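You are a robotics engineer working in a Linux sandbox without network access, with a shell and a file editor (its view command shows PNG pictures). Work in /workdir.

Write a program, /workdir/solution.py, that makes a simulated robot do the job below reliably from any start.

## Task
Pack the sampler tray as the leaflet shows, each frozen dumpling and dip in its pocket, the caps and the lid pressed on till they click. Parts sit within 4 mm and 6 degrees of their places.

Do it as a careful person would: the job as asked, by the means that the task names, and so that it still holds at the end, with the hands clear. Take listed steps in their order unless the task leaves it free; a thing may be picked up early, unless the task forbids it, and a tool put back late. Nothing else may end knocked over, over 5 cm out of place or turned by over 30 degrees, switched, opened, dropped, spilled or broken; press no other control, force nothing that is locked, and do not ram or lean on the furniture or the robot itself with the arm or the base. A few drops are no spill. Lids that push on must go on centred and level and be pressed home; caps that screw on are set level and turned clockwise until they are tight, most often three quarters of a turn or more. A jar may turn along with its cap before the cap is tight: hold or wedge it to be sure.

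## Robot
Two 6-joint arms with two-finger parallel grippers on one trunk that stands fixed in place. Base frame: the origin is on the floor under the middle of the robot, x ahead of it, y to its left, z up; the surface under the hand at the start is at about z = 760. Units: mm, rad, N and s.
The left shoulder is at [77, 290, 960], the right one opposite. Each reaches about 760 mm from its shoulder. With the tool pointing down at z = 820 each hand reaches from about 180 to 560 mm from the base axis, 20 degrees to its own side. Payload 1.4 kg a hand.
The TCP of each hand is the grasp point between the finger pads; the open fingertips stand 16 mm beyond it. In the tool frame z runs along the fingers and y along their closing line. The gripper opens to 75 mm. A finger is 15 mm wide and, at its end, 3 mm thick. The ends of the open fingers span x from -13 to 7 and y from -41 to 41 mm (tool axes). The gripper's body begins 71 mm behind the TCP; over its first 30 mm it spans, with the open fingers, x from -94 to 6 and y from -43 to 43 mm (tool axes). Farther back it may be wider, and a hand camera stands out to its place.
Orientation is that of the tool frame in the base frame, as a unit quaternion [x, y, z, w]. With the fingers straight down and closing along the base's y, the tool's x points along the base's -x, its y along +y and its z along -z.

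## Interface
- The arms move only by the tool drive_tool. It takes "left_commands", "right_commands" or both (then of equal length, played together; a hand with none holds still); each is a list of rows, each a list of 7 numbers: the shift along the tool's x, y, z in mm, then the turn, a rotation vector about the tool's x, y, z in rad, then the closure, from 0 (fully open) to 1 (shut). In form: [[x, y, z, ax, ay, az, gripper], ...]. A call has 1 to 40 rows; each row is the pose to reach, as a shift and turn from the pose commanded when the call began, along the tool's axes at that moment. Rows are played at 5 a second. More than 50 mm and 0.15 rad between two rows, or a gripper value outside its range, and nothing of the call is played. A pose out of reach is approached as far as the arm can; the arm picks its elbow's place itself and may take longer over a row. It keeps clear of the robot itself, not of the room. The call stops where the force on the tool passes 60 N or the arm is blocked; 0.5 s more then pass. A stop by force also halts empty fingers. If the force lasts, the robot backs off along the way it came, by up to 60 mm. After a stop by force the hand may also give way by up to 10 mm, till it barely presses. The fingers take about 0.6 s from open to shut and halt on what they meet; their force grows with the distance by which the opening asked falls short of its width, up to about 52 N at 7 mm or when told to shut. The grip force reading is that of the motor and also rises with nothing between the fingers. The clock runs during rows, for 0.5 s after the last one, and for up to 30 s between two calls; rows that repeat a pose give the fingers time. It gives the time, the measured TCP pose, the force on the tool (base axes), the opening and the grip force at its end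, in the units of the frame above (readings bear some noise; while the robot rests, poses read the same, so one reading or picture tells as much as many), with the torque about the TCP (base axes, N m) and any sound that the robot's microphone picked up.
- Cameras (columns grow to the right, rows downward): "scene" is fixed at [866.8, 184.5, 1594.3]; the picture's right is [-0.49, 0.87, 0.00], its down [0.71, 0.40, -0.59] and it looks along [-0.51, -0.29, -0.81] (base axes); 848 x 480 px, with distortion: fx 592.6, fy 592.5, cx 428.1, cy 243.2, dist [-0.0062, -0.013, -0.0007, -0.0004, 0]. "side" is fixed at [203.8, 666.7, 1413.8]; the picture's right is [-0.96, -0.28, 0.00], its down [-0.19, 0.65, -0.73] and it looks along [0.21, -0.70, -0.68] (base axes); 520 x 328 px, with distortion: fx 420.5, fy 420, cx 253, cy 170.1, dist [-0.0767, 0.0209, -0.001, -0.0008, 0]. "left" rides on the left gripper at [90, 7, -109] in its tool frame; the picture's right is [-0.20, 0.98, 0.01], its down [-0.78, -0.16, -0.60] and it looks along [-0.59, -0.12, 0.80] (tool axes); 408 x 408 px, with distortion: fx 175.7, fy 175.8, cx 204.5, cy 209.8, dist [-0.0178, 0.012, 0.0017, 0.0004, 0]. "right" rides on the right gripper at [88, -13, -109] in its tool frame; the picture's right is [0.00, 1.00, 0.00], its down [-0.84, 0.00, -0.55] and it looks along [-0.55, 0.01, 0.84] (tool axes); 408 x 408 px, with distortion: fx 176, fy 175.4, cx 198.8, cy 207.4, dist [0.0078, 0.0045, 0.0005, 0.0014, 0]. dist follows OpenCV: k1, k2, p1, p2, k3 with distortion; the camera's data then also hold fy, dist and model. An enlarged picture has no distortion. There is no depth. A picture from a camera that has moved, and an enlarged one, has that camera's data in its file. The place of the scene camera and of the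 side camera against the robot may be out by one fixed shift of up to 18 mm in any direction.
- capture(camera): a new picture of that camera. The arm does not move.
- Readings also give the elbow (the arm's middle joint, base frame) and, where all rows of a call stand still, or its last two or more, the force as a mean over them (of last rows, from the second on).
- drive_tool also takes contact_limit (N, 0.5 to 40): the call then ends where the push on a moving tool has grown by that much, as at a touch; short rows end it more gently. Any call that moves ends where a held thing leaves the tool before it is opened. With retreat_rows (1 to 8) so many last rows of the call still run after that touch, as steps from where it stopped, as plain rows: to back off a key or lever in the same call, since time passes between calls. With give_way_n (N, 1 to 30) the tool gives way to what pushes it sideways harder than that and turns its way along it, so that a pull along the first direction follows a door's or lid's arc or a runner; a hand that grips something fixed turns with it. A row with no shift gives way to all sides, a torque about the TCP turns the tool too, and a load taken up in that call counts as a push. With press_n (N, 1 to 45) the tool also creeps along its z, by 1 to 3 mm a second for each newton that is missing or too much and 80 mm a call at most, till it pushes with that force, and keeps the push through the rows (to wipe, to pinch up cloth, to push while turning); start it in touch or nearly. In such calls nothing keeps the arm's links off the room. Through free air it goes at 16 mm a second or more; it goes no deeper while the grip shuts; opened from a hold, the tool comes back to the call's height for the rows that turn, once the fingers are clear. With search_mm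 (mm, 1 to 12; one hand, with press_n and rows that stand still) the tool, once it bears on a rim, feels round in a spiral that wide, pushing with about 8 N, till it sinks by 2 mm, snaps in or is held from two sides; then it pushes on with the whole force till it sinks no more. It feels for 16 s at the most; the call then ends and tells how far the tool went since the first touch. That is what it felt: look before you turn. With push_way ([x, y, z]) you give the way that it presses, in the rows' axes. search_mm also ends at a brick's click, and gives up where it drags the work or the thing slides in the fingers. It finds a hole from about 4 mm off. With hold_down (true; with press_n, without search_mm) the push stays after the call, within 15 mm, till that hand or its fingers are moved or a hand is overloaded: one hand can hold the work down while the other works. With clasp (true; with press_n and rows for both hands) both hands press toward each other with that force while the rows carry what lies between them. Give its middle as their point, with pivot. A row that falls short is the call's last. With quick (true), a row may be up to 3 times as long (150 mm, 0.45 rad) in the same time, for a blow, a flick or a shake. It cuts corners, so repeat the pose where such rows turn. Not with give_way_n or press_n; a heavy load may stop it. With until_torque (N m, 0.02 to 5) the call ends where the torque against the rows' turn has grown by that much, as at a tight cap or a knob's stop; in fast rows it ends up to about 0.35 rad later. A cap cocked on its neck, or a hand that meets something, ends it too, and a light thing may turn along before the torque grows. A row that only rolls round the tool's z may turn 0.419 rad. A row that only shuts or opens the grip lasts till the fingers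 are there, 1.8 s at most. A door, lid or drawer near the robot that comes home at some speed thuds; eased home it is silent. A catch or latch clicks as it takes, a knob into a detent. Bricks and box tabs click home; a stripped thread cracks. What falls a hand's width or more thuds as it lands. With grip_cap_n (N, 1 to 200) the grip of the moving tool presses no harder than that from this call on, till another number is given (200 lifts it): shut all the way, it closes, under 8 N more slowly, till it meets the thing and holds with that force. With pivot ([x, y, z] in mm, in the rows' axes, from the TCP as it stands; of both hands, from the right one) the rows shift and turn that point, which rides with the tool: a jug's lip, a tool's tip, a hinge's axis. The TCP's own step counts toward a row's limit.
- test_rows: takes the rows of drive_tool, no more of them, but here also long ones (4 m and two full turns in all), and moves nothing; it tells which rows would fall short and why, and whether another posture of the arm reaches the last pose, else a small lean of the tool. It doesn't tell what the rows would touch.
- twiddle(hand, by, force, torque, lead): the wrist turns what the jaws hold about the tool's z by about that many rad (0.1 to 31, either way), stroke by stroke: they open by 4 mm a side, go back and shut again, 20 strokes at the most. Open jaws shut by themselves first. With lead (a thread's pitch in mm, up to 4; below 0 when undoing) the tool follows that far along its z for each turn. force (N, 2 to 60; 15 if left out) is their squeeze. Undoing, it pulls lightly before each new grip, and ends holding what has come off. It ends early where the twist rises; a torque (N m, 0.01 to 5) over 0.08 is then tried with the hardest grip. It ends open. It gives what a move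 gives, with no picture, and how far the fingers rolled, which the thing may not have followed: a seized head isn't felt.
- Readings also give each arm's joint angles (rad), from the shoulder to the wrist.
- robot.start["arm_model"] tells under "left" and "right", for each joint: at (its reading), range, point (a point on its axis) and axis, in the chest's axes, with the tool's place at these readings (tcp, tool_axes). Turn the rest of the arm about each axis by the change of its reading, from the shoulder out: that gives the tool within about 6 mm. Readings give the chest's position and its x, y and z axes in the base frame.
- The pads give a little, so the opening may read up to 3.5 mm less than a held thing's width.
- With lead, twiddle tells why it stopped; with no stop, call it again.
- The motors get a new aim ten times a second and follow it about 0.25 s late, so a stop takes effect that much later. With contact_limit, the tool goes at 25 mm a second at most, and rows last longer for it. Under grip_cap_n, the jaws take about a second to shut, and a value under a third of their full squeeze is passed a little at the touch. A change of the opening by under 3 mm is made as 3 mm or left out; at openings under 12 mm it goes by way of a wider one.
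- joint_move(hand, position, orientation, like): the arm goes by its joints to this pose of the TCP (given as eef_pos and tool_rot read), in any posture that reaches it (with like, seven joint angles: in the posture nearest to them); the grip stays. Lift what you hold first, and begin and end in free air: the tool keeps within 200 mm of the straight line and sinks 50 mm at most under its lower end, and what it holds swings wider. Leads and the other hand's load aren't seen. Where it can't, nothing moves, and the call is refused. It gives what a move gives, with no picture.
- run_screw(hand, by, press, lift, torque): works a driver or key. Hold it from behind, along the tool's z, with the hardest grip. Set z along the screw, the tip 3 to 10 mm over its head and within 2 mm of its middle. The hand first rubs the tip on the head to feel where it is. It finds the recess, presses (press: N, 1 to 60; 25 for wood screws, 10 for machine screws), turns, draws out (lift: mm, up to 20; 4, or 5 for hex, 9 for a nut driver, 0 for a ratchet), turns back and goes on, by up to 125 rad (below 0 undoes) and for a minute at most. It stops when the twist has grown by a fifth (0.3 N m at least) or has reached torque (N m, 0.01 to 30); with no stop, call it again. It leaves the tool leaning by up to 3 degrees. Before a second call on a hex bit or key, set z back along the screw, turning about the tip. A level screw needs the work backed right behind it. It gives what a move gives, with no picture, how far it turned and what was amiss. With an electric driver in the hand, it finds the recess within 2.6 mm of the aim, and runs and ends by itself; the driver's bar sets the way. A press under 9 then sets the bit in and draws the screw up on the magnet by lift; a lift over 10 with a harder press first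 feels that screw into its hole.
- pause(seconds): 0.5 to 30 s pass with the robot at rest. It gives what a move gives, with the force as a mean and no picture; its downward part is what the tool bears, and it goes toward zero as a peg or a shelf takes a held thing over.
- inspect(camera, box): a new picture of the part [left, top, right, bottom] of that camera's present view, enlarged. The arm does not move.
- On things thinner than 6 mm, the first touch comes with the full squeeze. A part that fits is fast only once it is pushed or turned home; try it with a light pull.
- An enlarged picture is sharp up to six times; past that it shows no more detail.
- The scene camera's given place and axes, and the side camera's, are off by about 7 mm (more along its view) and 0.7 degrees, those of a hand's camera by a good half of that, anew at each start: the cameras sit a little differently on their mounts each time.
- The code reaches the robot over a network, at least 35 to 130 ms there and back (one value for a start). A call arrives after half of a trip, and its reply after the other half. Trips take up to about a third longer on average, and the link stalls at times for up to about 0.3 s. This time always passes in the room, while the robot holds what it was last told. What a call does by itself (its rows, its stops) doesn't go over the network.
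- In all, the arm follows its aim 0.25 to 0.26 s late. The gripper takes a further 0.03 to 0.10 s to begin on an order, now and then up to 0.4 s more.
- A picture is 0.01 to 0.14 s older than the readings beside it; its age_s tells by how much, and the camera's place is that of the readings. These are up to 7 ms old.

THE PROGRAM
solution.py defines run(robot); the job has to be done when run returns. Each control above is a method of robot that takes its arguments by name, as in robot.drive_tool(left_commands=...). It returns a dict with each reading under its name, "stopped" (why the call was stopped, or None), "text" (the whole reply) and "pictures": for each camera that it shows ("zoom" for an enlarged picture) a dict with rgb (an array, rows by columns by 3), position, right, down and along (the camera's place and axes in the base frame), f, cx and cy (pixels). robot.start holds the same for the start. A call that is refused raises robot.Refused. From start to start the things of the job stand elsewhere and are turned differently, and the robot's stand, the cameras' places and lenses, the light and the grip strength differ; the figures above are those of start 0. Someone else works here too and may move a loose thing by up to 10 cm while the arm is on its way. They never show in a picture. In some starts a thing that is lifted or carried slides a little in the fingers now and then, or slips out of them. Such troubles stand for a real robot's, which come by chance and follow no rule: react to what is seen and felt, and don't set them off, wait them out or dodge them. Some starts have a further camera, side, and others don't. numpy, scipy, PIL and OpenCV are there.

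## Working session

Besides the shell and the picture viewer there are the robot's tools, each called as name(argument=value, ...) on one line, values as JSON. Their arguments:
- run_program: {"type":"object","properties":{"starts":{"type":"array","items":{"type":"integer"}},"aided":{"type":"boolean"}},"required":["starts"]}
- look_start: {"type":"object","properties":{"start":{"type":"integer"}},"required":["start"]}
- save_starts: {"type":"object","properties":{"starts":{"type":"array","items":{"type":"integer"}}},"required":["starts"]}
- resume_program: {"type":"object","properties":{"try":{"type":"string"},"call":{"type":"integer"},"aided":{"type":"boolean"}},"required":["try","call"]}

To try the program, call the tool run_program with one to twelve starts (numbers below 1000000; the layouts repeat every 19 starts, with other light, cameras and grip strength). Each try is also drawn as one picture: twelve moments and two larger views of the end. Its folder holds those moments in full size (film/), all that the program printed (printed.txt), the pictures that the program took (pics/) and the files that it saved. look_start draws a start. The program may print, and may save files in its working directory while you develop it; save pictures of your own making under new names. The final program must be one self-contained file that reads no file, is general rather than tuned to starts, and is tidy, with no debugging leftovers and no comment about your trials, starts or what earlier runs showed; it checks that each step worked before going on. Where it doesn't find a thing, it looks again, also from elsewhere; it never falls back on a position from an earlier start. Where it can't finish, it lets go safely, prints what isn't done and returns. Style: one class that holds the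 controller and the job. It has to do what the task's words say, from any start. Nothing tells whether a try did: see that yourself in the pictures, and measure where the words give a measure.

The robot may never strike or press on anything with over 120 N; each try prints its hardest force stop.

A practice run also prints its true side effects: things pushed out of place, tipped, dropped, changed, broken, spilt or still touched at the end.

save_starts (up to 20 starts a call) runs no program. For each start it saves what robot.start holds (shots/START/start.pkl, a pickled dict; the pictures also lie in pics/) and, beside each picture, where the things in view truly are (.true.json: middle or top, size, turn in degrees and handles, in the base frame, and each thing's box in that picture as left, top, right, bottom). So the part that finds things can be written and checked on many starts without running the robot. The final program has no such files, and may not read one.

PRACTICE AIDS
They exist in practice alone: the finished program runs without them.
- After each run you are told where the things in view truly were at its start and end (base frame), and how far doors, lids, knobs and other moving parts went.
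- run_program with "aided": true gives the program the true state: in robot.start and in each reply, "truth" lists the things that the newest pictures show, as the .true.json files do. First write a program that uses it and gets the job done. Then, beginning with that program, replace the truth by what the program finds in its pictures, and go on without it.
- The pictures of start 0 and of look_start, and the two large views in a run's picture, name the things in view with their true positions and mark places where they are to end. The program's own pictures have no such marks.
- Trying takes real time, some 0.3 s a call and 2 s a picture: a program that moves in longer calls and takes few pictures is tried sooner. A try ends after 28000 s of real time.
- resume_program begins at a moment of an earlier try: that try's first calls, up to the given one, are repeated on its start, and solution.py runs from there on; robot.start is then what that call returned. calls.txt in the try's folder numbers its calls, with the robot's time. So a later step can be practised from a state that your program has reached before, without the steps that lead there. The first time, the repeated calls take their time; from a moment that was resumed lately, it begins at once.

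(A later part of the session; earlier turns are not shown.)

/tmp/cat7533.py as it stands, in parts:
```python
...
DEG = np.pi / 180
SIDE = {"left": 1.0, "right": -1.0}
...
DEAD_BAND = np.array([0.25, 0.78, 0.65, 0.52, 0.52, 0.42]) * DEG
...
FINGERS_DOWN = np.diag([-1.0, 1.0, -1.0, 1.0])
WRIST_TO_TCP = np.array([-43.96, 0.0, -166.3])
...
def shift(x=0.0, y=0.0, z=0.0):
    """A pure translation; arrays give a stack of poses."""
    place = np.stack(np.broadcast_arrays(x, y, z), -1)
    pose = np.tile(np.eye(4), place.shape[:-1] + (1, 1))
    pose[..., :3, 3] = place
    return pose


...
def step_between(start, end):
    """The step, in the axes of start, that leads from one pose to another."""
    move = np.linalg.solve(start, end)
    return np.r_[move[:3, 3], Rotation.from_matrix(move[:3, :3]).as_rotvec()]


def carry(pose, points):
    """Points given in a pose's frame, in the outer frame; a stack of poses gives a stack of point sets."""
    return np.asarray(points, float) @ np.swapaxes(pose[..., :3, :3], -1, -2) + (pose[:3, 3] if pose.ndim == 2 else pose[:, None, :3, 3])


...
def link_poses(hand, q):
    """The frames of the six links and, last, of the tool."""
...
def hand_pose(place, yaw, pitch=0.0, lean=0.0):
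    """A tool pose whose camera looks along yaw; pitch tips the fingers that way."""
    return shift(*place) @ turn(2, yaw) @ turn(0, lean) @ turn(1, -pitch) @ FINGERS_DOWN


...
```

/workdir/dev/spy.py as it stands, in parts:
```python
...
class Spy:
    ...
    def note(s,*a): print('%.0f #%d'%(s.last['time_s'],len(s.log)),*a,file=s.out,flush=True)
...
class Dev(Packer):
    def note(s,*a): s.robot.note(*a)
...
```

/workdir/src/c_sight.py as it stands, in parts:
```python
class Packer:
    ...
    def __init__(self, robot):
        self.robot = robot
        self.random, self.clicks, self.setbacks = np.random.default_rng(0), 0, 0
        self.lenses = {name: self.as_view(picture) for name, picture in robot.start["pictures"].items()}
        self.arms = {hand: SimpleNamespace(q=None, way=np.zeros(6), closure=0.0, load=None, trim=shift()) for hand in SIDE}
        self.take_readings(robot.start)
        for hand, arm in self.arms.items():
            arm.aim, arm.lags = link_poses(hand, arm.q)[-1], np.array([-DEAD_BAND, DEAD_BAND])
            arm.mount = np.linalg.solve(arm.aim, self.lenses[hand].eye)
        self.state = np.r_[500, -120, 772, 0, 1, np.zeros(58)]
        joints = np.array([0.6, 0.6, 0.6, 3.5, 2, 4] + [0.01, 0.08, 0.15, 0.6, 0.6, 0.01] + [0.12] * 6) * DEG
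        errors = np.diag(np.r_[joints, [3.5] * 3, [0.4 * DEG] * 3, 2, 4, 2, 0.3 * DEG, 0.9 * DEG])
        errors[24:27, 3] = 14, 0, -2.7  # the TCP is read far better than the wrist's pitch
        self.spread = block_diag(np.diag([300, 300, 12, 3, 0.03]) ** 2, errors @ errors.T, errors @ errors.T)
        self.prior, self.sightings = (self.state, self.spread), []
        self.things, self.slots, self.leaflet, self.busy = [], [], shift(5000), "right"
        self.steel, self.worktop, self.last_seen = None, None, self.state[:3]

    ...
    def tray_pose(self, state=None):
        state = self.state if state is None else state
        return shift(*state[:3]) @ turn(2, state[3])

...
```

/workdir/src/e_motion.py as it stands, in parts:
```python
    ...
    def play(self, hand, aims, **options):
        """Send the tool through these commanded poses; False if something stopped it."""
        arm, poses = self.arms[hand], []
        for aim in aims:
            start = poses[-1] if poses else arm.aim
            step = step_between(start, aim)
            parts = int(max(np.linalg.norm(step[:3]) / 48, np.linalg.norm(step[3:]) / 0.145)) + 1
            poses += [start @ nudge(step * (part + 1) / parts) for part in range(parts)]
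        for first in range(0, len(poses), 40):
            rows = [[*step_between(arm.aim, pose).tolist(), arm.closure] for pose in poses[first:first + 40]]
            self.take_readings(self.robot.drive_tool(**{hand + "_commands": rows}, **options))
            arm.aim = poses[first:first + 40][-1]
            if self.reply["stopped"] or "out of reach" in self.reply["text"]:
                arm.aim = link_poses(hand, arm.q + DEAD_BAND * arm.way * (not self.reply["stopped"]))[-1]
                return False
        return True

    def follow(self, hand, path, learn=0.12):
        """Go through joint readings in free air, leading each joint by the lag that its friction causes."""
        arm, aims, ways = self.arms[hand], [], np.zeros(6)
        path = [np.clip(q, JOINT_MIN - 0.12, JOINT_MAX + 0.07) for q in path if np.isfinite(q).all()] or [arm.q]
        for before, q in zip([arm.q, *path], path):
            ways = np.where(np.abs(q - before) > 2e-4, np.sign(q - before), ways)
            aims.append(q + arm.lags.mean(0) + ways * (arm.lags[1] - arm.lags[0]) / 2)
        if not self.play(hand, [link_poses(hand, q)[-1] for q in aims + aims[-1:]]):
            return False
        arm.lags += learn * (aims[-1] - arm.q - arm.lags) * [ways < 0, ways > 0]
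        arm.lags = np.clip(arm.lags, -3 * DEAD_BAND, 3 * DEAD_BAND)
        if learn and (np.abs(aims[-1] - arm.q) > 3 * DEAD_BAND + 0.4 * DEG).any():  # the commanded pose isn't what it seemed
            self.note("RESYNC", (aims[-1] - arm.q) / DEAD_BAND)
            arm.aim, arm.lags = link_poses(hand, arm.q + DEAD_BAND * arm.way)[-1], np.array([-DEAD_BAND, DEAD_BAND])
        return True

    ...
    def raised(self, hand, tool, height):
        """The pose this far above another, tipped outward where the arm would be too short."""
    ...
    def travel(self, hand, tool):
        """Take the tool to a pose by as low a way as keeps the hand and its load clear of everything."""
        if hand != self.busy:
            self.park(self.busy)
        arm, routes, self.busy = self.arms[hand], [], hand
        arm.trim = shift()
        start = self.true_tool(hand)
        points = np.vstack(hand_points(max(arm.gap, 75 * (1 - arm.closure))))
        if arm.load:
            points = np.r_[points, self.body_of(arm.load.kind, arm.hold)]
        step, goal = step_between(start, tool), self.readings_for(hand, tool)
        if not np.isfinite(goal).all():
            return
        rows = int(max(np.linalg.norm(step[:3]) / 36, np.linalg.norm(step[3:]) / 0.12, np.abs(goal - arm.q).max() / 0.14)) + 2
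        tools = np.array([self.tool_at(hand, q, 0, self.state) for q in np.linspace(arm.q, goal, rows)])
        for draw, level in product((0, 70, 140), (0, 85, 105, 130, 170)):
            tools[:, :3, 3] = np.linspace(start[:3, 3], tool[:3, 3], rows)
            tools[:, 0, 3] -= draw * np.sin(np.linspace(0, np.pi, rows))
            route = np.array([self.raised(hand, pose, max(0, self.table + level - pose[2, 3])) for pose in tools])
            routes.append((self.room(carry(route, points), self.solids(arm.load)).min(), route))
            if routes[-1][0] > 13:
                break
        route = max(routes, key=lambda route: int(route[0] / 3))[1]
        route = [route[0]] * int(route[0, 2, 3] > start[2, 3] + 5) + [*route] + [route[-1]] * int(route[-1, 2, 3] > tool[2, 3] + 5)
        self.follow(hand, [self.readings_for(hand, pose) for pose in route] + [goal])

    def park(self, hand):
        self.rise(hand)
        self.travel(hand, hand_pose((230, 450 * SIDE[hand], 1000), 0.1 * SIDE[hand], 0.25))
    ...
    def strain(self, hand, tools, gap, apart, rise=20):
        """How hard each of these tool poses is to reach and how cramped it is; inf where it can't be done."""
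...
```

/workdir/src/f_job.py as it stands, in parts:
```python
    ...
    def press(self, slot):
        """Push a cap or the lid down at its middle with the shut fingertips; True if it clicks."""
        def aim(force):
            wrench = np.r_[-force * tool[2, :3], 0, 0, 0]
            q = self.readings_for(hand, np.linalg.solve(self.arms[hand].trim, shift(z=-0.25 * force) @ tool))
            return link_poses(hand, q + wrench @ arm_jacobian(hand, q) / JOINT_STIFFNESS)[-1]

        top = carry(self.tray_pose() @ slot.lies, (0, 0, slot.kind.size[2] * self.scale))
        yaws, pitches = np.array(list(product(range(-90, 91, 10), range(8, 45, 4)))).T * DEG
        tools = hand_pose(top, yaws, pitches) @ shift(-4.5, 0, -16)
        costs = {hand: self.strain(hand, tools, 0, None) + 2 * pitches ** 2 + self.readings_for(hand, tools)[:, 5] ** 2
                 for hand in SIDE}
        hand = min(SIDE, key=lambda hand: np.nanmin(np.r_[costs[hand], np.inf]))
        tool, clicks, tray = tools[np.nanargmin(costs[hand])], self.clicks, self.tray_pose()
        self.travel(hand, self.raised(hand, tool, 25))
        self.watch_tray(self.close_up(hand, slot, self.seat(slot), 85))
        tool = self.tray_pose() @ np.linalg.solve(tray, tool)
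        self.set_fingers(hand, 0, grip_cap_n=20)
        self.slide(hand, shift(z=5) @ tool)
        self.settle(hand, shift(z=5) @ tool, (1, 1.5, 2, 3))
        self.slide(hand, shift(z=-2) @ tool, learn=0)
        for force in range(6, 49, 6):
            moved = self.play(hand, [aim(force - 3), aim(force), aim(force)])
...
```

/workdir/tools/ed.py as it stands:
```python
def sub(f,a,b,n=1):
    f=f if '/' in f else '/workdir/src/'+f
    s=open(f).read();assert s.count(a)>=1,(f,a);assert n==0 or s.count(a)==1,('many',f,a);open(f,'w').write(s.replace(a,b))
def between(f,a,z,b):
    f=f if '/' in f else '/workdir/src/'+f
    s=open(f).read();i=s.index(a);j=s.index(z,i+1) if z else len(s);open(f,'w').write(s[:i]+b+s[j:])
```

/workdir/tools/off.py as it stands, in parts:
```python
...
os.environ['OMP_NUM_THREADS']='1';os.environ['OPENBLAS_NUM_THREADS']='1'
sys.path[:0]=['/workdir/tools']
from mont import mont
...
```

```bash
cd /workdir && cat > /tmp/e4.py <<'EOF'
import sys;sys.path[:0]=['/workdir/tools']
from ed import *
between('e_motion.py','        if learn and (np.abs(aims[-1]','        return True','')
sub('e_motion.py','''                arm.aim = link_poses(hand, arm.q + DEAD_BAND * arm.way * (not self.reply["stopped"]))[-1]
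                return False
        return True
''','''                arm.aim, arm.adrift = link_poses(hand, arm.q + DEAD_BAND * arm.way * (not self.reply["stopped"]))[-1], True
                return False
        return True

    def regain_aim(self, hand):
        """After a stop, find the commanded pose anew: it lies midway between where the joints rest coming from either side."""
        arm, rests = self.arms[hand], []
        arm.adrift = False
        for sense in (1, -1):
            away = link_poses(hand, arm.q + 3 * sense * DEAD_BAND * (1, 1, -1, 1, 1, 1))[-1]
            self.play(hand, [away, away, arm.aim, arm.aim])
            rests.append(arm.q)
        self.note("REGAIN", step_between(arm.aim, link_poses(hand, np.mean(rests, axis=0))[-1]) / (1, 1, 1, DEG, DEG, DEG))
        arm.aim, arm.lags = link_poses(hand, np.mean(rests, axis=0))[-1], arm.lags - arm.lags.mean(0)
''')
sub('c_sight.py','load=None, trim=shift()) for hand in SIDE}','load=None, trim=shift(), adrift=False)\n                     for hand in SIDE}')
sub('e_motion.py','''for pose in route] + [goal])
''','''for pose in route] + [goal])
        if arm.adrift and tool[2, 3] > self.table + 70:
            self.regain_aim(hand)
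''')
between('f_job.py','        yaws, pitches = np.array(list(product(range(-90, 91, 10)','        self.travel(hand, self.raised(hand, tool, 25))','''        yaws, pitches = np.array(list(product(range(-90, 91, 10), range(8, 45, 2)))).T * DEG
        tools = hand_pose(top, yaws, pitches) @ shift(-4.5, 0, -16)
        levers = np.linalg.norm((carry(tools @ FINGERS_DOWN, [(0, 0, 60) - WRIST_TO_TCP])[:, 0] - top)[:, :2], axis=1)
        costs = {hand: self.strain(hand, tools, 0, None, 8) + (levers / 15) ** 2 for hand in SIDE}
        hand = min(SIDE, key=lambda hand: costs[hand].min())
        tool, clicks, tray = tools[costs[hand].argmin()], self.clicks, self.tray_pose()
''')
EOF
python /tmp/e4.py; sh tools/mk.sh full
```

```text
(no output)
```

run_program(starts=[9,11,48,37,26,53,24,4,16,40,43,46], aided=true)

```text
start 9: the program ran to its end; ended at 910 s after 658 calls; force stops 0; side effects: none; picture: runs/019_start9/film.png
truly, at the start (base frame, mm): black sampler tray middle [506.0, -234.0, 759.0], turned -107.0 degrees; frozen white dumpling middle [577.0, 130.0, 772.0], turned 158.0 degrees; frozen white dumpling middle [429.0, 17.0, 772.0], turned -81.0 degrees; frozen white dumpling middle [523.0, 29.0, 772.0], turned 35.0 degrees; frozen green dumpling middle [509.0, 161.0, 772.0], turned 81.0 degrees; frozen green dumpling middle [560.0, 75.0, 772.0], turned 94.0 degrees; frozen green dumpling middle [444.0, 89.0, 772.0], turned -168.0 degrees; frozen purple dumpling middle [517.0, 95.0, 772.0], turned -128.0 degrees; frozen purple dumpling middle [462.0, 173.0, 772.0], turned -104.0 degrees; frozen purple dumpling middle [548.0, -14.0, 772.0], turned 88.0 degrees; red dip pot middle [364.0, -427.0, 767.0], turned 11.0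 degrees; yellow dip pot middle [373.0, -80.0, 767.0], turned 126.0 degrees; white pot cap middle [539.0, -426.0, 758.0], turned 143.0 degrees; white pot cap middle [351.0, -241.0, 758.0], turned 17.0 degrees; clear sampler lid middle [477.0, -614.0, 785.0], turned 15.0 degrees; frozen dumpling tray middle [516.0, 80.0, 758.0], turned -96.0 degrees
truly, at the end (base frame, mm): black sampler tray middle [504.0, -233.0, 759.0], turned -108.0 degrees; frozen white dumpling middle [487.0, -140.0, 773.0], turned 72.0 degrees; frozen white dumpling middle [533.0, -286.0, 773.0], turned -108.0 degrees; frozen white dumpling middle [511.0, -211.0, 773.0], turned 72.0 degrees; frozen green dumpling middle [529.0, -151.0, 773.0], turned 74.0 degrees; frozen green dumpling middle [451.0, -255.0, 773.0], turned 70.0 degrees; frozen green dumpling middle [553.0, -223.0, 773.0], turned -108.0 degrees; frozen purple dumpling middle [573.0, -163.0, 773.0], turned -106.0 degrees; frozen purple dumpling middle [471.0, -196.0, 773.0], turned -107.0 degrees; frozen purple dumpling middle [492.0, -269.0, 773.0], turned -108.0 degrees; red dip pot middle [443.0, -314.0, 772.0], turned 83.0 degrees; yellow dip pot middle [505.0, -334.0, 772.0], turned 135.0 degrees; white pot cap middle [443.0, -314.0, 785.0], turned 154.0 degrees; white pot cap middle [505.0, -334.0, 785.0], turned 18.0 degrees; clear sampler lid middle [504.0, -233.0, 790.0], turned 71.0 degrees

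start 11: the program ran to its end; ended at 930 s after 640 calls; force stops 0; side effects: none; picture: runs/019_start11/film.png
truly, at the start (base frame, mm): black sampler tray middle [415.0, -212.0, 768.0], turned -99.0 degrees; frozen white dumpling middle [405.0, 69.0, 782.0], turned 169.0 degrees; frozen white dumpling middle [340.0, 136.0, 782.0], turned 28.0 degrees; frozen white dumpling middle [343.0, 63.0, 782.0], turned -97.0 degrees; frozen green dumpling middle [417.0, 185.0, 782.0], turned 45.0 degrees; frozen green dumpling middle [473.0, 118.0, 782.0], turned -162.0 degrees; frozen green dumpling middle [472.0, 28.0, 782.0], turned -131.0 degrees; frozen purple dumpling middle [465.0, 176.0, 782.0], turned -82.0 degrees; frozen purple dumpling middle [401.0, 120.0, 782.0], turned -71.0 degrees; frozen purple dumpling middle [358.0, 202.0, 782.0], turned 3.0 degrees; red dip pot middle [237.0, 4.0, 776.0], turned -19.0 degrees; yellow dip pot middle [300.0, -215.0, 776.0], turned 68.0 degrees; white pot cap middle [220.0, -56.0, 768.0], turned 53.0 degrees; white pot cap middle [312.0, -85.0, 768.0], turned 32.0 degrees; clear sampler lid middle [386.0, -520.0, 794.0], turned -156.0 degrees; frozen dumpling tray middle [401.0, 120.0, 768.0], turned -96.0 degrees
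truly, at the end (base frame, mm): black sampler tray middle [416.0, -212.0, 768.0], turned -100.0 degrees; frozen white dumpling middle [384.0, -121.0, 783.0], turned -97.0 degrees; frozen white dumpling middle [452.0, -256.0, 783.0], turned 81.0 degrees; frozen white dumpling middle [419.0, -191.0, 783.0], turned -99.0 degrees; frozen green dumpling middle [417.0, 185.0, 782.0], turned 45.0 degrees; frozen green dumpling middle [273.0, -123.0, 773.0], turned 73.0 degrees; frozen green dumpling middle [463.0, -194.0, 783.0], turned -101.0 degrees; frozen purple dumpling middle [465.0, 176.0, 782.0], turned -82.0 degrees; frozen purple dumpling middle [401.0, 120.0, 782.0], turned -71.0 degrees; frozen purple dumpling middle [358.0, 202.0, 782.0], turned 3.0 degrees; red dip pot middle [237.0, 4.0, 776.0], turned -19.0 degrees; yellow dip pot middle [300.0, -215.0, 776.0], turned 68.0 degrees; white pot cap middle [220.0, -56.0, 768.0], turned 53.0 degrees; white pot cap middle [312.0, -85.0, 768.0], turned 32.0 degrees; clear sampler lid middle [386.0, -520.0, 794.0], turned -156.0 degrees; frozen dumpling tray middle [401.0, 120.0, 768.0], turned -96.0 degrees
Stopped: not found: green dumpling
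Not done: green dumpling
Not done: green dumpling
Not done: purple dumpling
Not done: purple dumpling
Not done: purple dumpling
Not done: yellow pot
Not done: red pot
Not done: white cap
Not done: white cap
Not done: teal lid

start 48: the program ran to its end; ended at 1068 s after 698 calls; force stops 0; side effects: none; picture: runs/019_start48/film.png
truly, at the start (base frame, mm): black sampler tray middle [530.0, 81.0, 770.0], turned -90.0 degrees; frozen white dumpling middle [425.0, 362.0, 783.0], turned 64.0 degrees; frozen white dumpling middle [366.0, 312.0, 783.0], turned 80.0 degrees; frozen white dumpling middle [519.0, 291.0, 783.0], turned 39.0 degrees; frozen green dumpling middle [404.0, 438.0, 783.0], turned 132.0 degrees; frozen green dumpling middle [462.0, 419.0, 783.0], turned -9.0 degrees; frozen green dumpling middle [491.0, 359.0, 783.0], turned -152.0 degrees; frozen purple dumpling middle [333.0, 397.0, 783.0], turned -51.0 degrees; frozen purple dumpling middle [464.0, 303.0, 783.0], turned -146.0 degrees; frozen purple dumpling middle [403.0, 254.0, 783.0], turned -8.0 degrees; red dip pot middle [317.0, 491.0, 778.0], turned 179.0 degrees; yellow dip pot middle [336.0, 136.0, 778.0], turned -50.0 degrees; white pot cap middle [381.0, 18.0, 769.0], turned -116.0 degrees; white pot cap middle [402.0, -96.0, 769.0], turned -96.0 degrees; clear sampler lid middle [590.0, -220.0, 795.0], turned -56.0 degrees; frozen dumpling tray middle [438.0, 352.0, 769.0], turned -66.0 degrees
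truly, at the end (base frame, mm): black sampler tray middle [528.0, 81.0, 770.0], turned -93.0 degrees; frozen white dumpling middle [531.0, 106.0, 784.0], turned -92.0 degrees; frozen white dumpling middle [571.0, 42.0, 784.0], turned 88.0 degrees; frozen white dumpling middle [488.0, 166.0, 784.0], turned -92.0 degrees; frozen green dumpling middle [531.0, 165.0, 784.0], turned -92.0 degrees; frozen green dumpling middle [571.0, 103.0, 784.0], turned 88.0 degrees; frozen green dumpling middle [484.0, 46.0, 784.0], turned 88.0 degrees; frozen purple dumpling middle [333.0, 397.0, 783.0], turned -51.0 degrees; frozen purple dumpling middle [576.0, 162.0, 784.0], turned -92.0 degrees; frozen purple dumpling middle [518.0, 40.0, 782.0], turned 84.0 degrees; red dip pot middle [317.0, 491.0, 778.0], turned 179.0 degrees; yellow dip pot middle [336.0, 136.0, 778.0], turned -50.0 degrees; white pot cap middle [381.0, 18.0, 769.0], turned -116.0 degrees; white pot cap middle [402.0, -96.0, 769.0], turned -96.0 degrees; clear sampler lid middle [590.0, -220.0, 795.0], turned -56.0 degrees; frozen dumpling tray middle [438.0, 352.0, 769.0], turned -66.0 degrees
truly, parts that move: second roller swivel turns from 0 (shut) to 360 (open) degrees: 0 at the start, 0 to 0 on the way, 0 at the end
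Stopped: not found: purple dumpling
Not done: purple dumpling
Not done: purple dumpling
Not done: yellow pot
Not done: red pot
Not done: white cap
Not done: white cap
Not done: teal lid

start 37: the program ran to its end; ended at 800 s after 574 calls; force stops 0; side effects: none; picture: runs/019_start37/film.png
truly, at the start (base frame, mm): black sampler tray middle [400.0, -150.0, 767.0], turned -84.0 degrees; frozen white dumpling middle [420.0, 62.0, 780.0], turned -90.0 degrees; frozen white dumpling middle [500.0, 40.0, 780.0], turned -24.0 degrees; frozen white dumpling middle [523.0, 161.0, 780.0], turned 53.0 degrees; frozen green dumpling middle [452.0, 163.0, 780.0], turned -143.0 degrees; frozen green dumpling middle [521.0, 83.0, 780.0], turned -140.0 degrees; frozen green dumpling middle [391.0, 202.0, 780.0], turned -113.0 degrees; frozen purple dumpling middle [369.0, 29.0, 780.0], turned -158.0 degrees; frozen purple dumpling middle [376.0, 133.0, 780.0], turned 13.0 degrees; frozen purple dumpling middle [450.0, 111.0, 780.0], turned -1.0 degrees; red dip pot middle [222.0, -308.0, 775.0], turned -170.0 degrees; yellow dip pot middle [259.0, -13.0, 775.0], turned 60.0 degrees; white pot cap middle [251.0, -163.0, 766.0], turned 20.0 degrees; white pot cap middle [245.0, -249.0, 766.0], turned 146.0 degrees; clear sampler lid middle [339.0, -455.0, 791.0], turned 178.0 degrees; frozen dumpling tray middle [440.0, 111.0, 767.0], turned -97.0 degrees
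truly, at the end (base frame, mm): black sampler tray middle [398.0, -150.0, 767.0], turned -83.0 degrees; frozen white dumpling middle [445.0, -183.0, 781.0], turned -80.0 degrees; frozen white dumpling middle [348.0, -74.0, 781.0], turned -83.0 degrees; frozen white dumpling middle [395.0, -127.0, 781.0], turned -87.0 degrees; frozen green dumpling middle [389.0, -70.0, 781.0], turned 99.0 degrees; frozen green dumpling middle [436.0, -124.0, 781.0], turned 98.0 degrees; frozen green dumpling middle [361.0, -193.0, 781.0], turned 101.0 degrees; frozen purple dumpling middle [429.0, -65.0, 781.0], turned -83.0 degrees; frozen purple dumpling middle [402.0, -187.0, 781.0], turned 96.0 degrees; frozen purple dumpling middle [355.0, -131.0, 781.0], turned -83.0 degrees; red dip pot middle [380.0, -243.0, 779.0], turned 63.0 degrees; yellow dip pot middle [438.0, -236.0, 779.0], turned -23.0 degrees; white pot cap middle [438.0, -236.0, 792.0], turned -44.0 degrees; white pot cap middle [380.0, -243.0, 792.0], turned 60.0 degrees; clear sampler lid middle [398.0, -150.0, 796.0], turned -83.0 degrees; dumpling middle [595.0, -516.0, 773.0]

start 26: the program ran to its end; ended at 394 s after 268 calls; force stops 0; side effects: none; picture: runs/019_start26/film.png
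truly, at the start (base frame, mm): black sampler tray middle [536.0, -120.0, 768.0], turned -83.0 degrees; frozen white dumpling middle [470.0, 301.0, 781.0], turned 104.0 degrees; frozen white dumpling middle [498.0, 134.0, 781.0], turned -175.0 degrees; frozen white dumpling middle [440.0, 161.0, 781.0], turned -20.0 degrees; frozen green dumpling middle [591.0, 236.0, 781.0], turned 29.0 degrees; frozen green dumpling middle [514.0, 202.0, 781.0], turned 38.0 degrees; frozen green dumpling middle [582.0, 179.0, 781.0], turned 149.0 degrees; frozen purple dumpling middle [532.0, 288.0, 781.0], turned 139.0 degrees; frozen purple dumpling middle [457.0, 206.0, 781.0], turned 158.0 degrees; frozen purple dumpling middle [559.0, 130.0, 781.0], turned -173.0 degrees; red dip pot middle [416.0, -33.0, 775.0], turned 4.0 degrees; yellow dip pot middle [433.0, 59.0, 775.0], turned 11.0 degrees; white pot cap middle [369.0, -222.0, 767.0], turned -66.0 degrees; white pot cap middle [382.0, -148.0, 767.0], turned 104.0 degrees; clear sampler lid middle [487.0, -453.0, 792.0], turned 87.0 degrees; frozen dumpling tray middle [521.0, 209.0, 768.0], turned -102.0 degrees
truly, at the end (base frame, mm): black sampler tray middle [537.0, -120.0, 768.0], turned -83.0 degrees; frozen white dumpling middle [470.0, 301.0, 781.0], turned 104.0 degrees; frozen white dumpling middle [498.0, 134.0, 781.0], turned -175.0 degrees; frozen white dumpling middle [587.0, -147.0, 784.0], turned -79.0 degrees; frozen green dumpling middle [591.0, 236.0, 781.0], turned 29.0 degrees; frozen green dumpling middle [514.0, 202.0, 781.0], turned 38.0 degrees; frozen green dumpling middle [582.0, 179.0, 781.0], turned 149.0 degrees; frozen purple dumpling middle [532.0, 288.0, 781.0], turned 139.0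 degrees; frozen purple dumpling middle [457.0, 206.0, 781.0], turned 158.0 degrees; frozen purple dumpling middle [559.0, 130.0, 781.0], turned -173.0 degrees; red dip pot middle [416.0, -33.0, 775.0], turned 4.0 degrees; yellow dip pot middle [433.0, 59.0, 775.0], turned 11.0 degrees; white pot cap middle [369.0, -222.0, 767.0], turned -66.0 degrees; white pot cap middle [382.0, -148.0, 767.0], turned 104.0 degrees; clear sampler lid middle [487.0, -453.0, 792.0], turned 87.0 degrees; frozen dumpling tray middle [521.0, 209.0, 768.0], turned -102.0 degrees
Not done: white dumpling
Not done: white dumpling
Not done: white dumpling
Not done: green dumpling
Not done: green dumpling
Not done: green dumpling
Not done: purple dumpling
Not done: purple dumpling
Not done: purple dumpling
Not done: yellow pot
Not done: red pot
Not done: white cap
Not done: white cap
Not done: teal lid

start 53: the program ran to its end; ended at 1342 s after 1010 calls; force stops 0; side effects: none; picture: runs/019_start53/film.png
truly, at the start (base frame, mm): black sampler tray middle [592.0, -115.0, 763.0], turned -77.0 degrees; frozen white dumpling middle [442.0, 201.0, 776.0], turned 129.0 degrees; frozen white dumpling middle [566.0, 201.0, 776.0], turned 68.0 degrees; frozen white dumpling middle [514.0, 180.0, 776.0], turned -70.0 degrees; frozen green dumpling middle [585.0, 107.0, 776.0], turned -164.0 degrees; frozen green dumpling middle [467.0, 105.0, 776.0], turned -62.0 degrees; frozen green dumpling middle [510.0, 105.0, 776.0], turned -107.0 degrees; frozen purple dumpling middle [552.0, 259.0, 776.0], turned 51.0 degrees; frozen purple dumpling middle [428.0, 148.0, 776.0], turned 32.0 degrees; frozen purple dumpling middle [477.0, 243.0, 776.0], turned 6.0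 degrees; red dip pot middle [437.0, -56.0, 771.0], turned 100.0 degrees; yellow dip pot middle [466.0, -175.0, 771.0], turned 130.0 degrees; white pot cap middle [496.0, -395.0, 762.0], turned 139.0 degrees; white pot cap middle [430.0, -233.0, 762.0], turned 177.0 degrees; clear sampler lid middle [668.0, -359.0, 788.0], turned -157.0 degrees; frozen dumpling tray middle [508.0, 169.0, 763.0], turned -74.0 degrees
truly, at the end (base frame, mm): black sampler tray middle [582.0, -119.0, 763.0], turned -75.0 degrees; frozen white dumpling middle [634.0, -144.0, 777.0], turned -76.0 degrees; frozen white dumpling middle [521.0, -49.0, 777.0], turned -75.0 degrees; frozen white dumpling middle [578.0, -99.0, 777.0], turned -75.0 degrees; frozen green dumpling middle [562.0, -40.0, 777.0], turned 104.0 degrees; frozen green dumpling middle [619.0, -85.0, 777.0], turned -74.0 degrees; frozen green dumpling middle [552.0, -165.0, 777.0], turned -73.0 degrees; frozen purple dumpling middle [536.0, -107.0, 777.0], turned -76.0 degrees; frozen purple dumpling middle [594.0, -156.0, 777.0], turned 109.0 degrees; frozen purple dumpling middle [603.0, -27.0, 777.0], turned -75.0 degrees; red dip pot middle [576.0, -214.0, 775.0], turned 106.0 degrees; yellow dip pot middle [636.0, -198.0, 775.0], turned 158.0 degrees; white pot cap middle [576.0, -214.0, 788.0], turned 127.0 degrees; white pot cap middle [636.0, -198.0, 788.0], turned 165.0 degrees; clear sampler lid middle [593.0, -114.0, 797.0], turned 103.0 degrees
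Not done: teal lid

start 24: the program ran to its end; ended at 983 s after 715 calls; force stops 0; side effects: none; picture: runs/019_start24/film.png
truly, at the start (base frame, mm): black sampler tray middle [518.0, 83.0, 762.0], turned -40.0 degrees; frozen white dumpling middle [225.0, 361.0, 775.0], turned -14.0 degrees; frozen white dumpling middle [337.0, 273.0, 775.0], turned -85.0 degrees; frozen white dumpling middle [255.0, 417.0, 775.0], turned 35.0 degrees; frozen green dumpling middle [295.0, 233.0, 775.0], turned 36.0 degrees; frozen green dumpling middle [313.0, 330.0, 775.0], turned 153.0 degrees; frozen green dumpling middle [407.0, 282.0, 775.0], turned -168.0 degrees; frozen purple dumpling middle [317.0, 441.0, 775.0], turned 130.0 degrees; frozen purple dumpling middle [373.0, 356.0, 775.0], turned -48.0 degrees; frozen purple dumpling middle [264.0, 293.0, 775.0], turned -43.0 degrees; red dip pot middle [393.0, -48.0, 769.0], turned 134.0 degrees; yellow dip pot middle [333.0, 127.0, 769.0], turned 123.0 degrees; white pot cap middle [416.0, -131.0, 761.0], turned -18.0 degrees; white pot cap middle [282.0, 120.0, 761.0], turned -93.0 degrees; clear sampler lid middle [656.0, -209.0, 786.0], turned -35.0 degrees; frozen dumpling tray middle [303.0, 339.0, 762.0], turned -63.0 degrees
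truly, at the end (base frame, mm): black sampler tray middle [513.0, 81.0, 762.0], turned -39.0 degrees; frozen white dumpling middle [422.0, 100.0, 776.0], turned -41.0 degrees; frozen white dumpling middle [568.0, 92.0, 776.0], turned -39.0 degrees; frozen white dumpling middle [497.0, 95.0, 776.0], turned -38.0 degrees; frozen green dumpling middle [451.0, 132.0, 776.0], turned -38.0 degrees; frozen green dumpling middle [522.0, 128.0, 776.0], turned 142.0 degrees; frozen green dumpling middle [515.0, 27.0, 776.0], turned 140.0 degrees; frozen purple dumpling middle [542.0, 59.0, 776.0], turned 140.0 degrees; frozen purple dumpling middle [477.0, 163.0, 776.0], turned -35.0 degrees; frozen purple dumpling middle [471.0, 62.0, 776.0], turned -39.0 degrees; red dip pot middle [564.0, 1.0, 774.0], turned 133.0 degrees; yellow dip pot middle [601.0, 48.0, 774.0], turned 125.0 degrees; white pot cap middle [564.0, 1.0, 787.0], turned -16.0 degrees; white pot cap middle [601.0, 48.0, 787.0], turned -24.0 degrees; clear sampler lid middle [513.0, 81.0, 791.0], turned -39.0 degrees; frozen dumpling tray middle [303.0, 339.0, 762.0], turned -63.0 degrees

start 4: the program ran to its end; ended at 799 s after 590 calls; force stops 0; side effects: none; picture: runs/019_start4/film.png
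truly, at the start (base frame, mm): black sampler tray middle [432.0, -169.0, 758.0], turned -74.0 degrees; frozen white dumpling middle [302.0, 179.0, 770.0], turned -71.0 degrees; frozen white dumpling middle [413.0, 211.0, 770.0], turned -108.0 degrees; frozen white dumpling middle [412.0, 129.0, 770.0], turned 1.0 degrees; frozen green dumpling middle [361.0, 167.0, 770.0], turned 17.0 degrees; frozen green dumpling middle [357.0, 87.0, 770.0], turned -138.0 degrees; frozen green dumpling middle [296.0, 101.0, 770.0], turned 151.0 degrees; frozen purple dumpling middle [371.0, 41.0, 770.0], turned 68.0 degrees; frozen purple dumpling middle [307.0, 31.0, 770.0], turned -167.0 degrees; frozen purple dumpling middle [428.0, 14.0, 770.0], turned -58.0 degrees; red dip pot middle [333.0, -300.0, 765.0], turned 19.0 degrees; yellow dip pot middle [266.0, -84.0, 765.0], turned -99.0 degrees; white pot cap middle [371.0, -473.0, 757.0], turned -108.0 degrees; white pot cap middle [523.0, -365.0, 757.0], turned -73.0 degrees; clear sampler lid middle [532.0, -592.0, 782.0], turned 131.0 degrees; frozen dumpling tray middle [357.0, 111.0, 757.0], turned -88.0 degrees
truly, at the end (base frame, mm): black sampler tray middle [431.0, -168.0, 758.0], turned -74.0 degrees; frozen white dumpling middle [425.0, -145.0, 771.0], turned -73.0 degrees; frozen white dumpling middle [368.0, -99.0, 771.0], turned 106.0 degrees; frozen white dumpling middle [481.0, -190.0, 771.0], turned -77.0 degrees; frozen green dumpling middle [409.0, -90.0, 771.0], turned -73.0 degrees; frozen green dumpling middle [400.0, -215.0, 771.0], turned 107.0 degrees; frozen green dumpling middle [465.0, -135.0, 771.0], turned -74.0 degrees; frozen purple dumpling middle [441.0, -203.0, 771.0], turned -73.0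 degrees; frozen purple dumpling middle [449.0, -79.0, 771.0], turned -74.0 degrees; frozen purple dumpling middle [386.0, -159.0, 771.0], turned -74.0 degrees; red dip pot middle [428.0, -263.0, 770.0], turned -55.0 degrees; yellow dip pot middle [485.0, -246.0, 770.0], turned 147.0 degrees; white pot cap middle [485.0, -246.0, 782.0], turned -102.0 degrees; white pot cap middle [428.0, -263.0, 782.0], turned -68.0 degrees; clear sampler lid middle [431.0, -168.0, 787.0], turned -74.0 degrees; frozen dumpling tray middle [357.0, 111.0, 757.0], turned -88.0 degrees

start 16: the program ran to its end; ended at 758 s after 561 calls; force stops 0; side effects: none; picture: runs/019_start16/film.png
truly, at the start (base frame, mm): black sampler tray middle [403.0, -147.0, 756.0], turned -91.0 degrees; frozen white dumpling middle [412.0, 178.0, 769.0], turned -149.0 degrees; frozen white dumpling middle [398.0, 61.0, 769.0], turned -39.0 degrees; frozen white dumpling middle [353.0, 41.0, 769.0], turned 86.0 degrees; frozen green dumpling middle [472.0, 123.0, 769.0], turned -73.0 degrees; frozen green dumpling middle [445.0, 29.0, 769.0], turned -133.0 degrees; frozen green dumpling middle [417.0, 102.0, 769.0], turned 105.0 degrees; frozen purple dumpling middle [358.0, 211.0, 769.0], turned 67.0 degrees; frozen purple dumpling middle [335.0, 115.0, 769.0], turned -73.0 degrees; frozen purple dumpling middle [471.0, 202.0, 769.0], turned -86.0 degrees; red dip pot middle [254.0, -154.0, 764.0], turned -150.0 degrees; yellow dip pot middle [294.0, -70.0, 764.0], turned 1.0 degrees; white pot cap middle [293.0, -319.0, 756.0], turned 167.0 degrees; white pot cap middle [217.0, -334.0, 756.0], turned -3.0 degrees; clear sampler lid middle [362.0, -518.0, 781.0],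 turned 84.0 degrees; dumpling middle [631.0, -303.0, 762.0]
truly, at the end (base frame, mm): black sampler tray middle [409.0, -147.0, 756.0], turned -92.0 degrees; frozen white dumpling middle [409.0, -123.0, 770.0], turned 88.0 degrees; frozen white dumpling middle [369.0, -60.0, 770.0], turned -91.0 degrees; frozen white dumpling middle [450.0, -187.0, 770.0], turned 88.0 degrees; frozen green dumpling middle [367.0, -180.0, 770.0], turned -92.0 degrees; frozen green dumpling middle [452.0, -127.0, 770.0], turned -94.0 degrees; frozen green dumpling middle [413.0, -63.0, 770.0], turned 88.0 degrees; frozen purple dumpling middle [407.0, -184.0, 770.0], turned -92.0 degrees; frozen purple dumpling middle [455.0, -65.0, 770.0], turned -92.0 degrees; frozen purple dumpling middle [367.0, -122.0, 770.0], turned -92.0 degrees; red dip pot middle [375.0, -237.0, 769.0], turned -166.0 degrees; yellow dip pot middle [436.0, -240.0, 769.0], turned 8.0 degrees; white pot cap middle [436.0, -240.0, 781.0], turned 155.0 degrees; white pot cap middle [375.0, -237.0, 781.0], turned 22.0 degrees; clear sampler lid middle [409.0, -147.0, 786.0], turned -92.0 degrees; frozen dumpling tray middle [406.0, 118.0, 756.0], turned -94.0 degrees

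start 40: the program ran to its end; ended at 523 s after 353 calls; force stops 0; side effects: none; picture: runs/019_start40/film.png
truly, at the start (base frame, mm): black sampler tray middle [454.0, -188.0, 771.0], turned -91.0 degrees; frozen white dumpling middle [359.0, 168.0, 784.0], turned 10.0 degrees; frozen white dumpling middle [434.0, 81.0, 784.0], turned -10.0 degrees; frozen white dumpling middle [483.0, 168.0, 784.0], turned -85.0 degrees; frozen green dumpling middle [412.0, 180.0, 784.0], turned 124.0 degrees; frozen green dumpling middle [363.0, 20.0, 784.0], turned -20.0 degrees; frozen green dumpling middle [423.0, 19.0, 784.0], turned -122.0 degrees; frozen purple dumpling middle [341.0, 70.0, 784.0], turned 126.0 degrees; frozen purple dumpling middle [487.0, 80.0, 784.0], turned 82.0 degrees; frozen purple dumpling middle [464.0, -8.0, 784.0], turned -96.0 degrees; red dip pot middle [345.0, -195.0, 779.0], turned 3.0 degrees; yellow dip pot middle [326.0, -89.0, 779.0], turned 64.0 degrees; white pot cap middle [326.0, -344.0, 770.0], turned -164.0 degrees; white pot cap middle [295.0, -487.0, 770.0], turned 9.0 degrees; clear sampler lid middle [435.0, -570.0, 796.0], turned -88.0 degrees; frozen dumpling tray middle [422.0, 84.0, 770.0], turned -90.0 degrees
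truly, at the end (base frame, mm): black sampler tray middle [454.0, -188.0, 771.0], turned -91.0 degrees; frozen white dumpling middle [460.0, -163.0, 783.0], turned 84.0 degrees; frozen white dumpling middle [496.0, -226.0, 785.0], turned 89.0 degrees; frozen white dumpling middle [483.0, 168.0, 784.0], turned -85.0 degrees; frozen green dumpling middle [412.0, 180.0, 784.0], turned 124.0 degrees; frozen green dumpling middle [363.0, 20.0, 784.0], turned -20.0 degrees; frozen green dumpling middle [423.0, 19.0, 784.0], turned -122.0 degrees; frozen purple dumpling middle [341.0, 70.0, 784.0], turned 126.0 degrees; frozen purple dumpling middle [487.0, 80.0, 784.0], turned 82.0 degrees; frozen purple dumpling middle [464.0, -8.0, 784.0], turned -96.0 degrees; red dip pot middle [345.0, -195.0, 779.0], turned 3.0 degrees; yellow dip pot middle [326.0, -89.0, 779.0], turned 64.0 degrees; white pot cap middle [326.0, -344.0, 770.0], turned -164.0 degrees; white pot cap middle [295.0, -487.0, 770.0], turned 9.0 degrees; clear sampler lid middle [435.0, -570.0, 796.0], turned -88.0 degrees
Not done: white dumpling
Not done: white dumpling
Not done: green dumpling
Not done: green dumpling
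Not done: green dumpling
Not done: purple dumpling
Not done: purple dumpling
Not done: purple dumpling
Not done: yellow pot
Not done: red pot
Not done: white cap
Not done: white cap
Not done: teal lid

start 43: the program ran to its end; ended at 1598 s after 1177 calls; force stops 0; side effects: none; picture: runs/019_start43/film.png
truly, at the start (base frame, mm): black sampler tray middle [518.0, 83.0, 762.0], turned -40.0 degrees; frozen white dumpling middle [225.0, 361.0, 775.0], turned -14.0 degrees; frozen white dumpling middle [337.0, 273.0, 775.0], turned -85.0 degrees; frozen white dumpling middle [255.0, 417.0, 775.0], turned 35.0 degrees; frozen green dumpling middle [295.0, 233.0, 775.0], turned 36.0 degrees; frozen green dumpling middle [313.0, 330.0, 775.0], turned 153.0 degrees; frozen green dumpling middle [407.0, 282.0, 775.0], turned -168.0 degrees; frozen purple dumpling middle [317.0, 441.0, 775.0], turned 130.0 degrees; frozen purple dumpling middle [373.0, 356.0, 775.0], turned -48.0 degrees; frozen purple dumpling middle [264.0, 293.0, 775.0], turned -43.0 degrees; red dip pot middle [393.0, -48.0, 769.0], turned 134.0 degrees; yellow dip pot middle [333.0, 127.0, 769.0], turned 123.0 degrees; white pot cap middle [416.0, -131.0, 761.0], turned -18.0 degrees; white pot cap middle [282.0, 120.0, 761.0], turned -93.0 degrees; clear sampler lid middle [656.0, -209.0, 786.0], turned -35.0 degrees; frozen dumpling tray middle [303.0, 339.0, 762.0], turned -63.0 degrees
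truly, at the end (base frame, mm): black sampler tray middle [515.0, 77.0, 762.0], turned -44.0 degrees; frozen white dumpling middle [428.0, 104.0, 776.0], turned -41.0 degrees; frozen white dumpling middle [569.0, 83.0, 776.0], turned -42.0 degrees; frozen white dumpling middle [498.0, 94.0, 776.0], turned -43.0 degrees; frozen green dumpling middle [455.0, 133.0, 776.0], turned -43.0 degrees; frozen green dumpling middle [526.0, 123.0, 776.0], turned 137.0 degrees; frozen green dumpling middle [513.0, 23.0, 776.0], turned 137.0 degrees; frozen purple dumpling middle [539.0, 51.0, 776.0], turned 138.0 degrees; frozen purple dumpling middle [485.0, 165.0, 776.0], turned -42.0 degrees; frozen purple dumpling middle [473.0, 61.0, 776.0], turned -42.0 degrees; red dip pot middle [559.0, -7.0, 774.0], turned 126.0 degrees; yellow dip pot middle [601.0, 37.0, 774.0], turned 127.0 degrees; white pot cap middle [559.0, -7.0, 787.0], turned -2.0 degrees; white pot cap middle [601.0, 37.0, 787.0], turned -53.0 degrees; clear sampler lid middle [663.0, -205.0, 786.0], turned -39.0 degrees; frozen dumpling tray middle [302.0, 340.0, 762.0], turned -62.0 degrees
Not done: teal lid

start 46: the program ran to its end; ended at 851 s after 583 calls; force stops 0; side effects: none; picture: runs/019_start46/film.png
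truly, at the start (base frame, mm): black sampler tray middle [492.0, -155.0, 772.0], turned -71.0 degrees; frozen white dumpling middle [320.0, 228.0, 785.0], turned -60.0 degrees; frozen white dumpling middle [328.0, 132.0, 785.0], turned -142.0 degrees; frozen white dumpling middle [385.0, 158.0, 785.0], turned 105.0 degrees; frozen green dumpling middle [459.0, 141.0, 785.0], turned 169.0 degrees; frozen green dumpling middle [454.0, 222.0, 785.0], turned 132.0 degrees; frozen green dumpling middle [465.0, 99.0, 785.0], turned -3.0 degrees; frozen purple dumpling middle [336.0, 71.0, 785.0], turned -28.0 degrees; frozen purple dumpling middle [372.0, 252.0, 785.0], turned -14.0 degrees; frozen purple dumpling middle [413.0, 75.0, 785.0], turned 74.0 degrees; red dip pot middle [375.0, -165.0, 780.0], turned 57.0 degrees; yellow dip pot middle [349.0, -247.0, 780.0], turned 161.0 degrees; white pot cap middle [351.0, -36.0, 772.0], turned -108.0 degrees; white pot cap middle [465.0, -338.0, 772.0], turned -28.0 degrees; clear sampler lid middle [454.0, -469.0, 796.0], turned -160.0 degrees; frozen dumpling tray middle [392.0, 157.0, 772.0], turned -78.0 degrees
truly, at the end (base frame, mm): black sampler tray middle [492.0, -153.0, 772.0], turned -70.0 degrees; frozen white dumpling middle [425.0, -89.0, 786.0], turned -71.0 degrees; frozen white dumpling middle [543.0, -172.0, 786.0], turned 112.0 degrees; frozen white dumpling middle [484.0, -135.0, 786.0], turned 109.0 degrees; frozen green dumpling middle [465.0, -77.0, 786.0], turned 110.0 degrees; frozen green dumpling middle [522.0, -119.0, 786.0], turned 110.0 degrees; frozen green dumpling middle [465.0, -201.0, 786.0], turned -70.0 degrees; frozen purple dumpling middle [503.0, -64.0, 786.0], turned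 110.0 degrees; frozen purple dumpling middle [446.0, -147.0, 786.0], turned 109.0 degrees; frozen purple dumpling middle [504.0, -189.0, 786.0], turned -69.0 degrees; red dip pot middle [494.0, -246.0, 784.0], turned -54.0 degrees; yellow dip pot middle [550.0, -228.0, 784.0], turned -147.0 degrees; white pot cap middle [550.0, -228.0, 797.0], turned -150.0 degrees; white pot cap middle [494.0, -246.0, 797.0], turned -60.0 degrees; clear sampler lid middle [492.0, -153.0, 801.0], turned -71.0 degrees; frozen dumpling tray middle [392.0, 156.0, 772.0], turned -78.0 degrees
```

```bash
cd /workdir && for r in 9 11 48 37 26 53 24 4 16 40 43 46; do echo "== $r: setbacks at $(grep SETBACK runs/019_start$r/notes.txt | cut -d' ' -f2 | tr '\n' ' ')"; grep -E " lost|REGAIN|TEXT" runs/019_start$r/notes.txt | grep -v "heard: snap'\]" | cut -c1-110 | head -5; done
```

```text
== 9: setbacks at #208 
== 11: setbacks at #208 #340 
481 #338 TEXT stopped in row 5 (right hand): the held thing left the tool; the commanded pose is now the measu
483 #340 REGAIN [ 1.49  1.3   2.81 -0.48  0.5   0.08]
483 #340 lost 0.0
== 48: setbacks at #245 #383 #393 
568 #393 TEXT stopped in row 6 (left hand): the held thing left the tool; the commanded pose is now the measur
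568 #393 lost 0.0
575 #396 REGAIN [ 1.57 -1.28  5.29 -0.38  0.65 -0.08]
== 37: setbacks at 
== 26: setbacks at #156 #219 #244 #263 
253 #156 TEXT stopped in row 3 (right hand): the held thing left the tool; the commanded pose is now the measu
253 #156 lost 0.0
260 #160 REGAIN [ 0.32 -1.53  3.57  0.35  0.1   0.  ]
383 #262 TEXT stopped in row 1 (right hand): the held thing left the tool; the commanded pose is now the measu
394 #268 REGAIN [-0.23  0.58 -0.03  0.41  0.6   0.03]
== 53: setbacks at #330 #766 #840 #916 #1000 
== 24: setbacks at #236 #668 
== 4: setbacks at #241 
== 16: setbacks at 
== 40: setbacks at #285 #328 #338 #350 
426 #285 TEXT stopped in row 6 (right hand): the held thing left the tool; the commanded pose is now the measu
426 #285 lost 0.0
434 #288 REGAIN [ 0.66 -0.62 -0.33  0.16  0.12  0.09]
516 #350 TEXT stopped in row 5 (right hand): the held thing left the tool; the commanded pose is now the measu
516 #350 lost 0.0
== 43: setbacks at #349 #383 #473 #505 #541 #790 #913 #1033 #1165 
780 #604 TEXT stopped in row 3 (left hand): the arm was blocked (hand on something outside); the commanded pos
792 #610 REGAIN [ -6.82   0.89 -21.7   -2.25   5.06   0.32]
== 46: setbacks at #379 
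```

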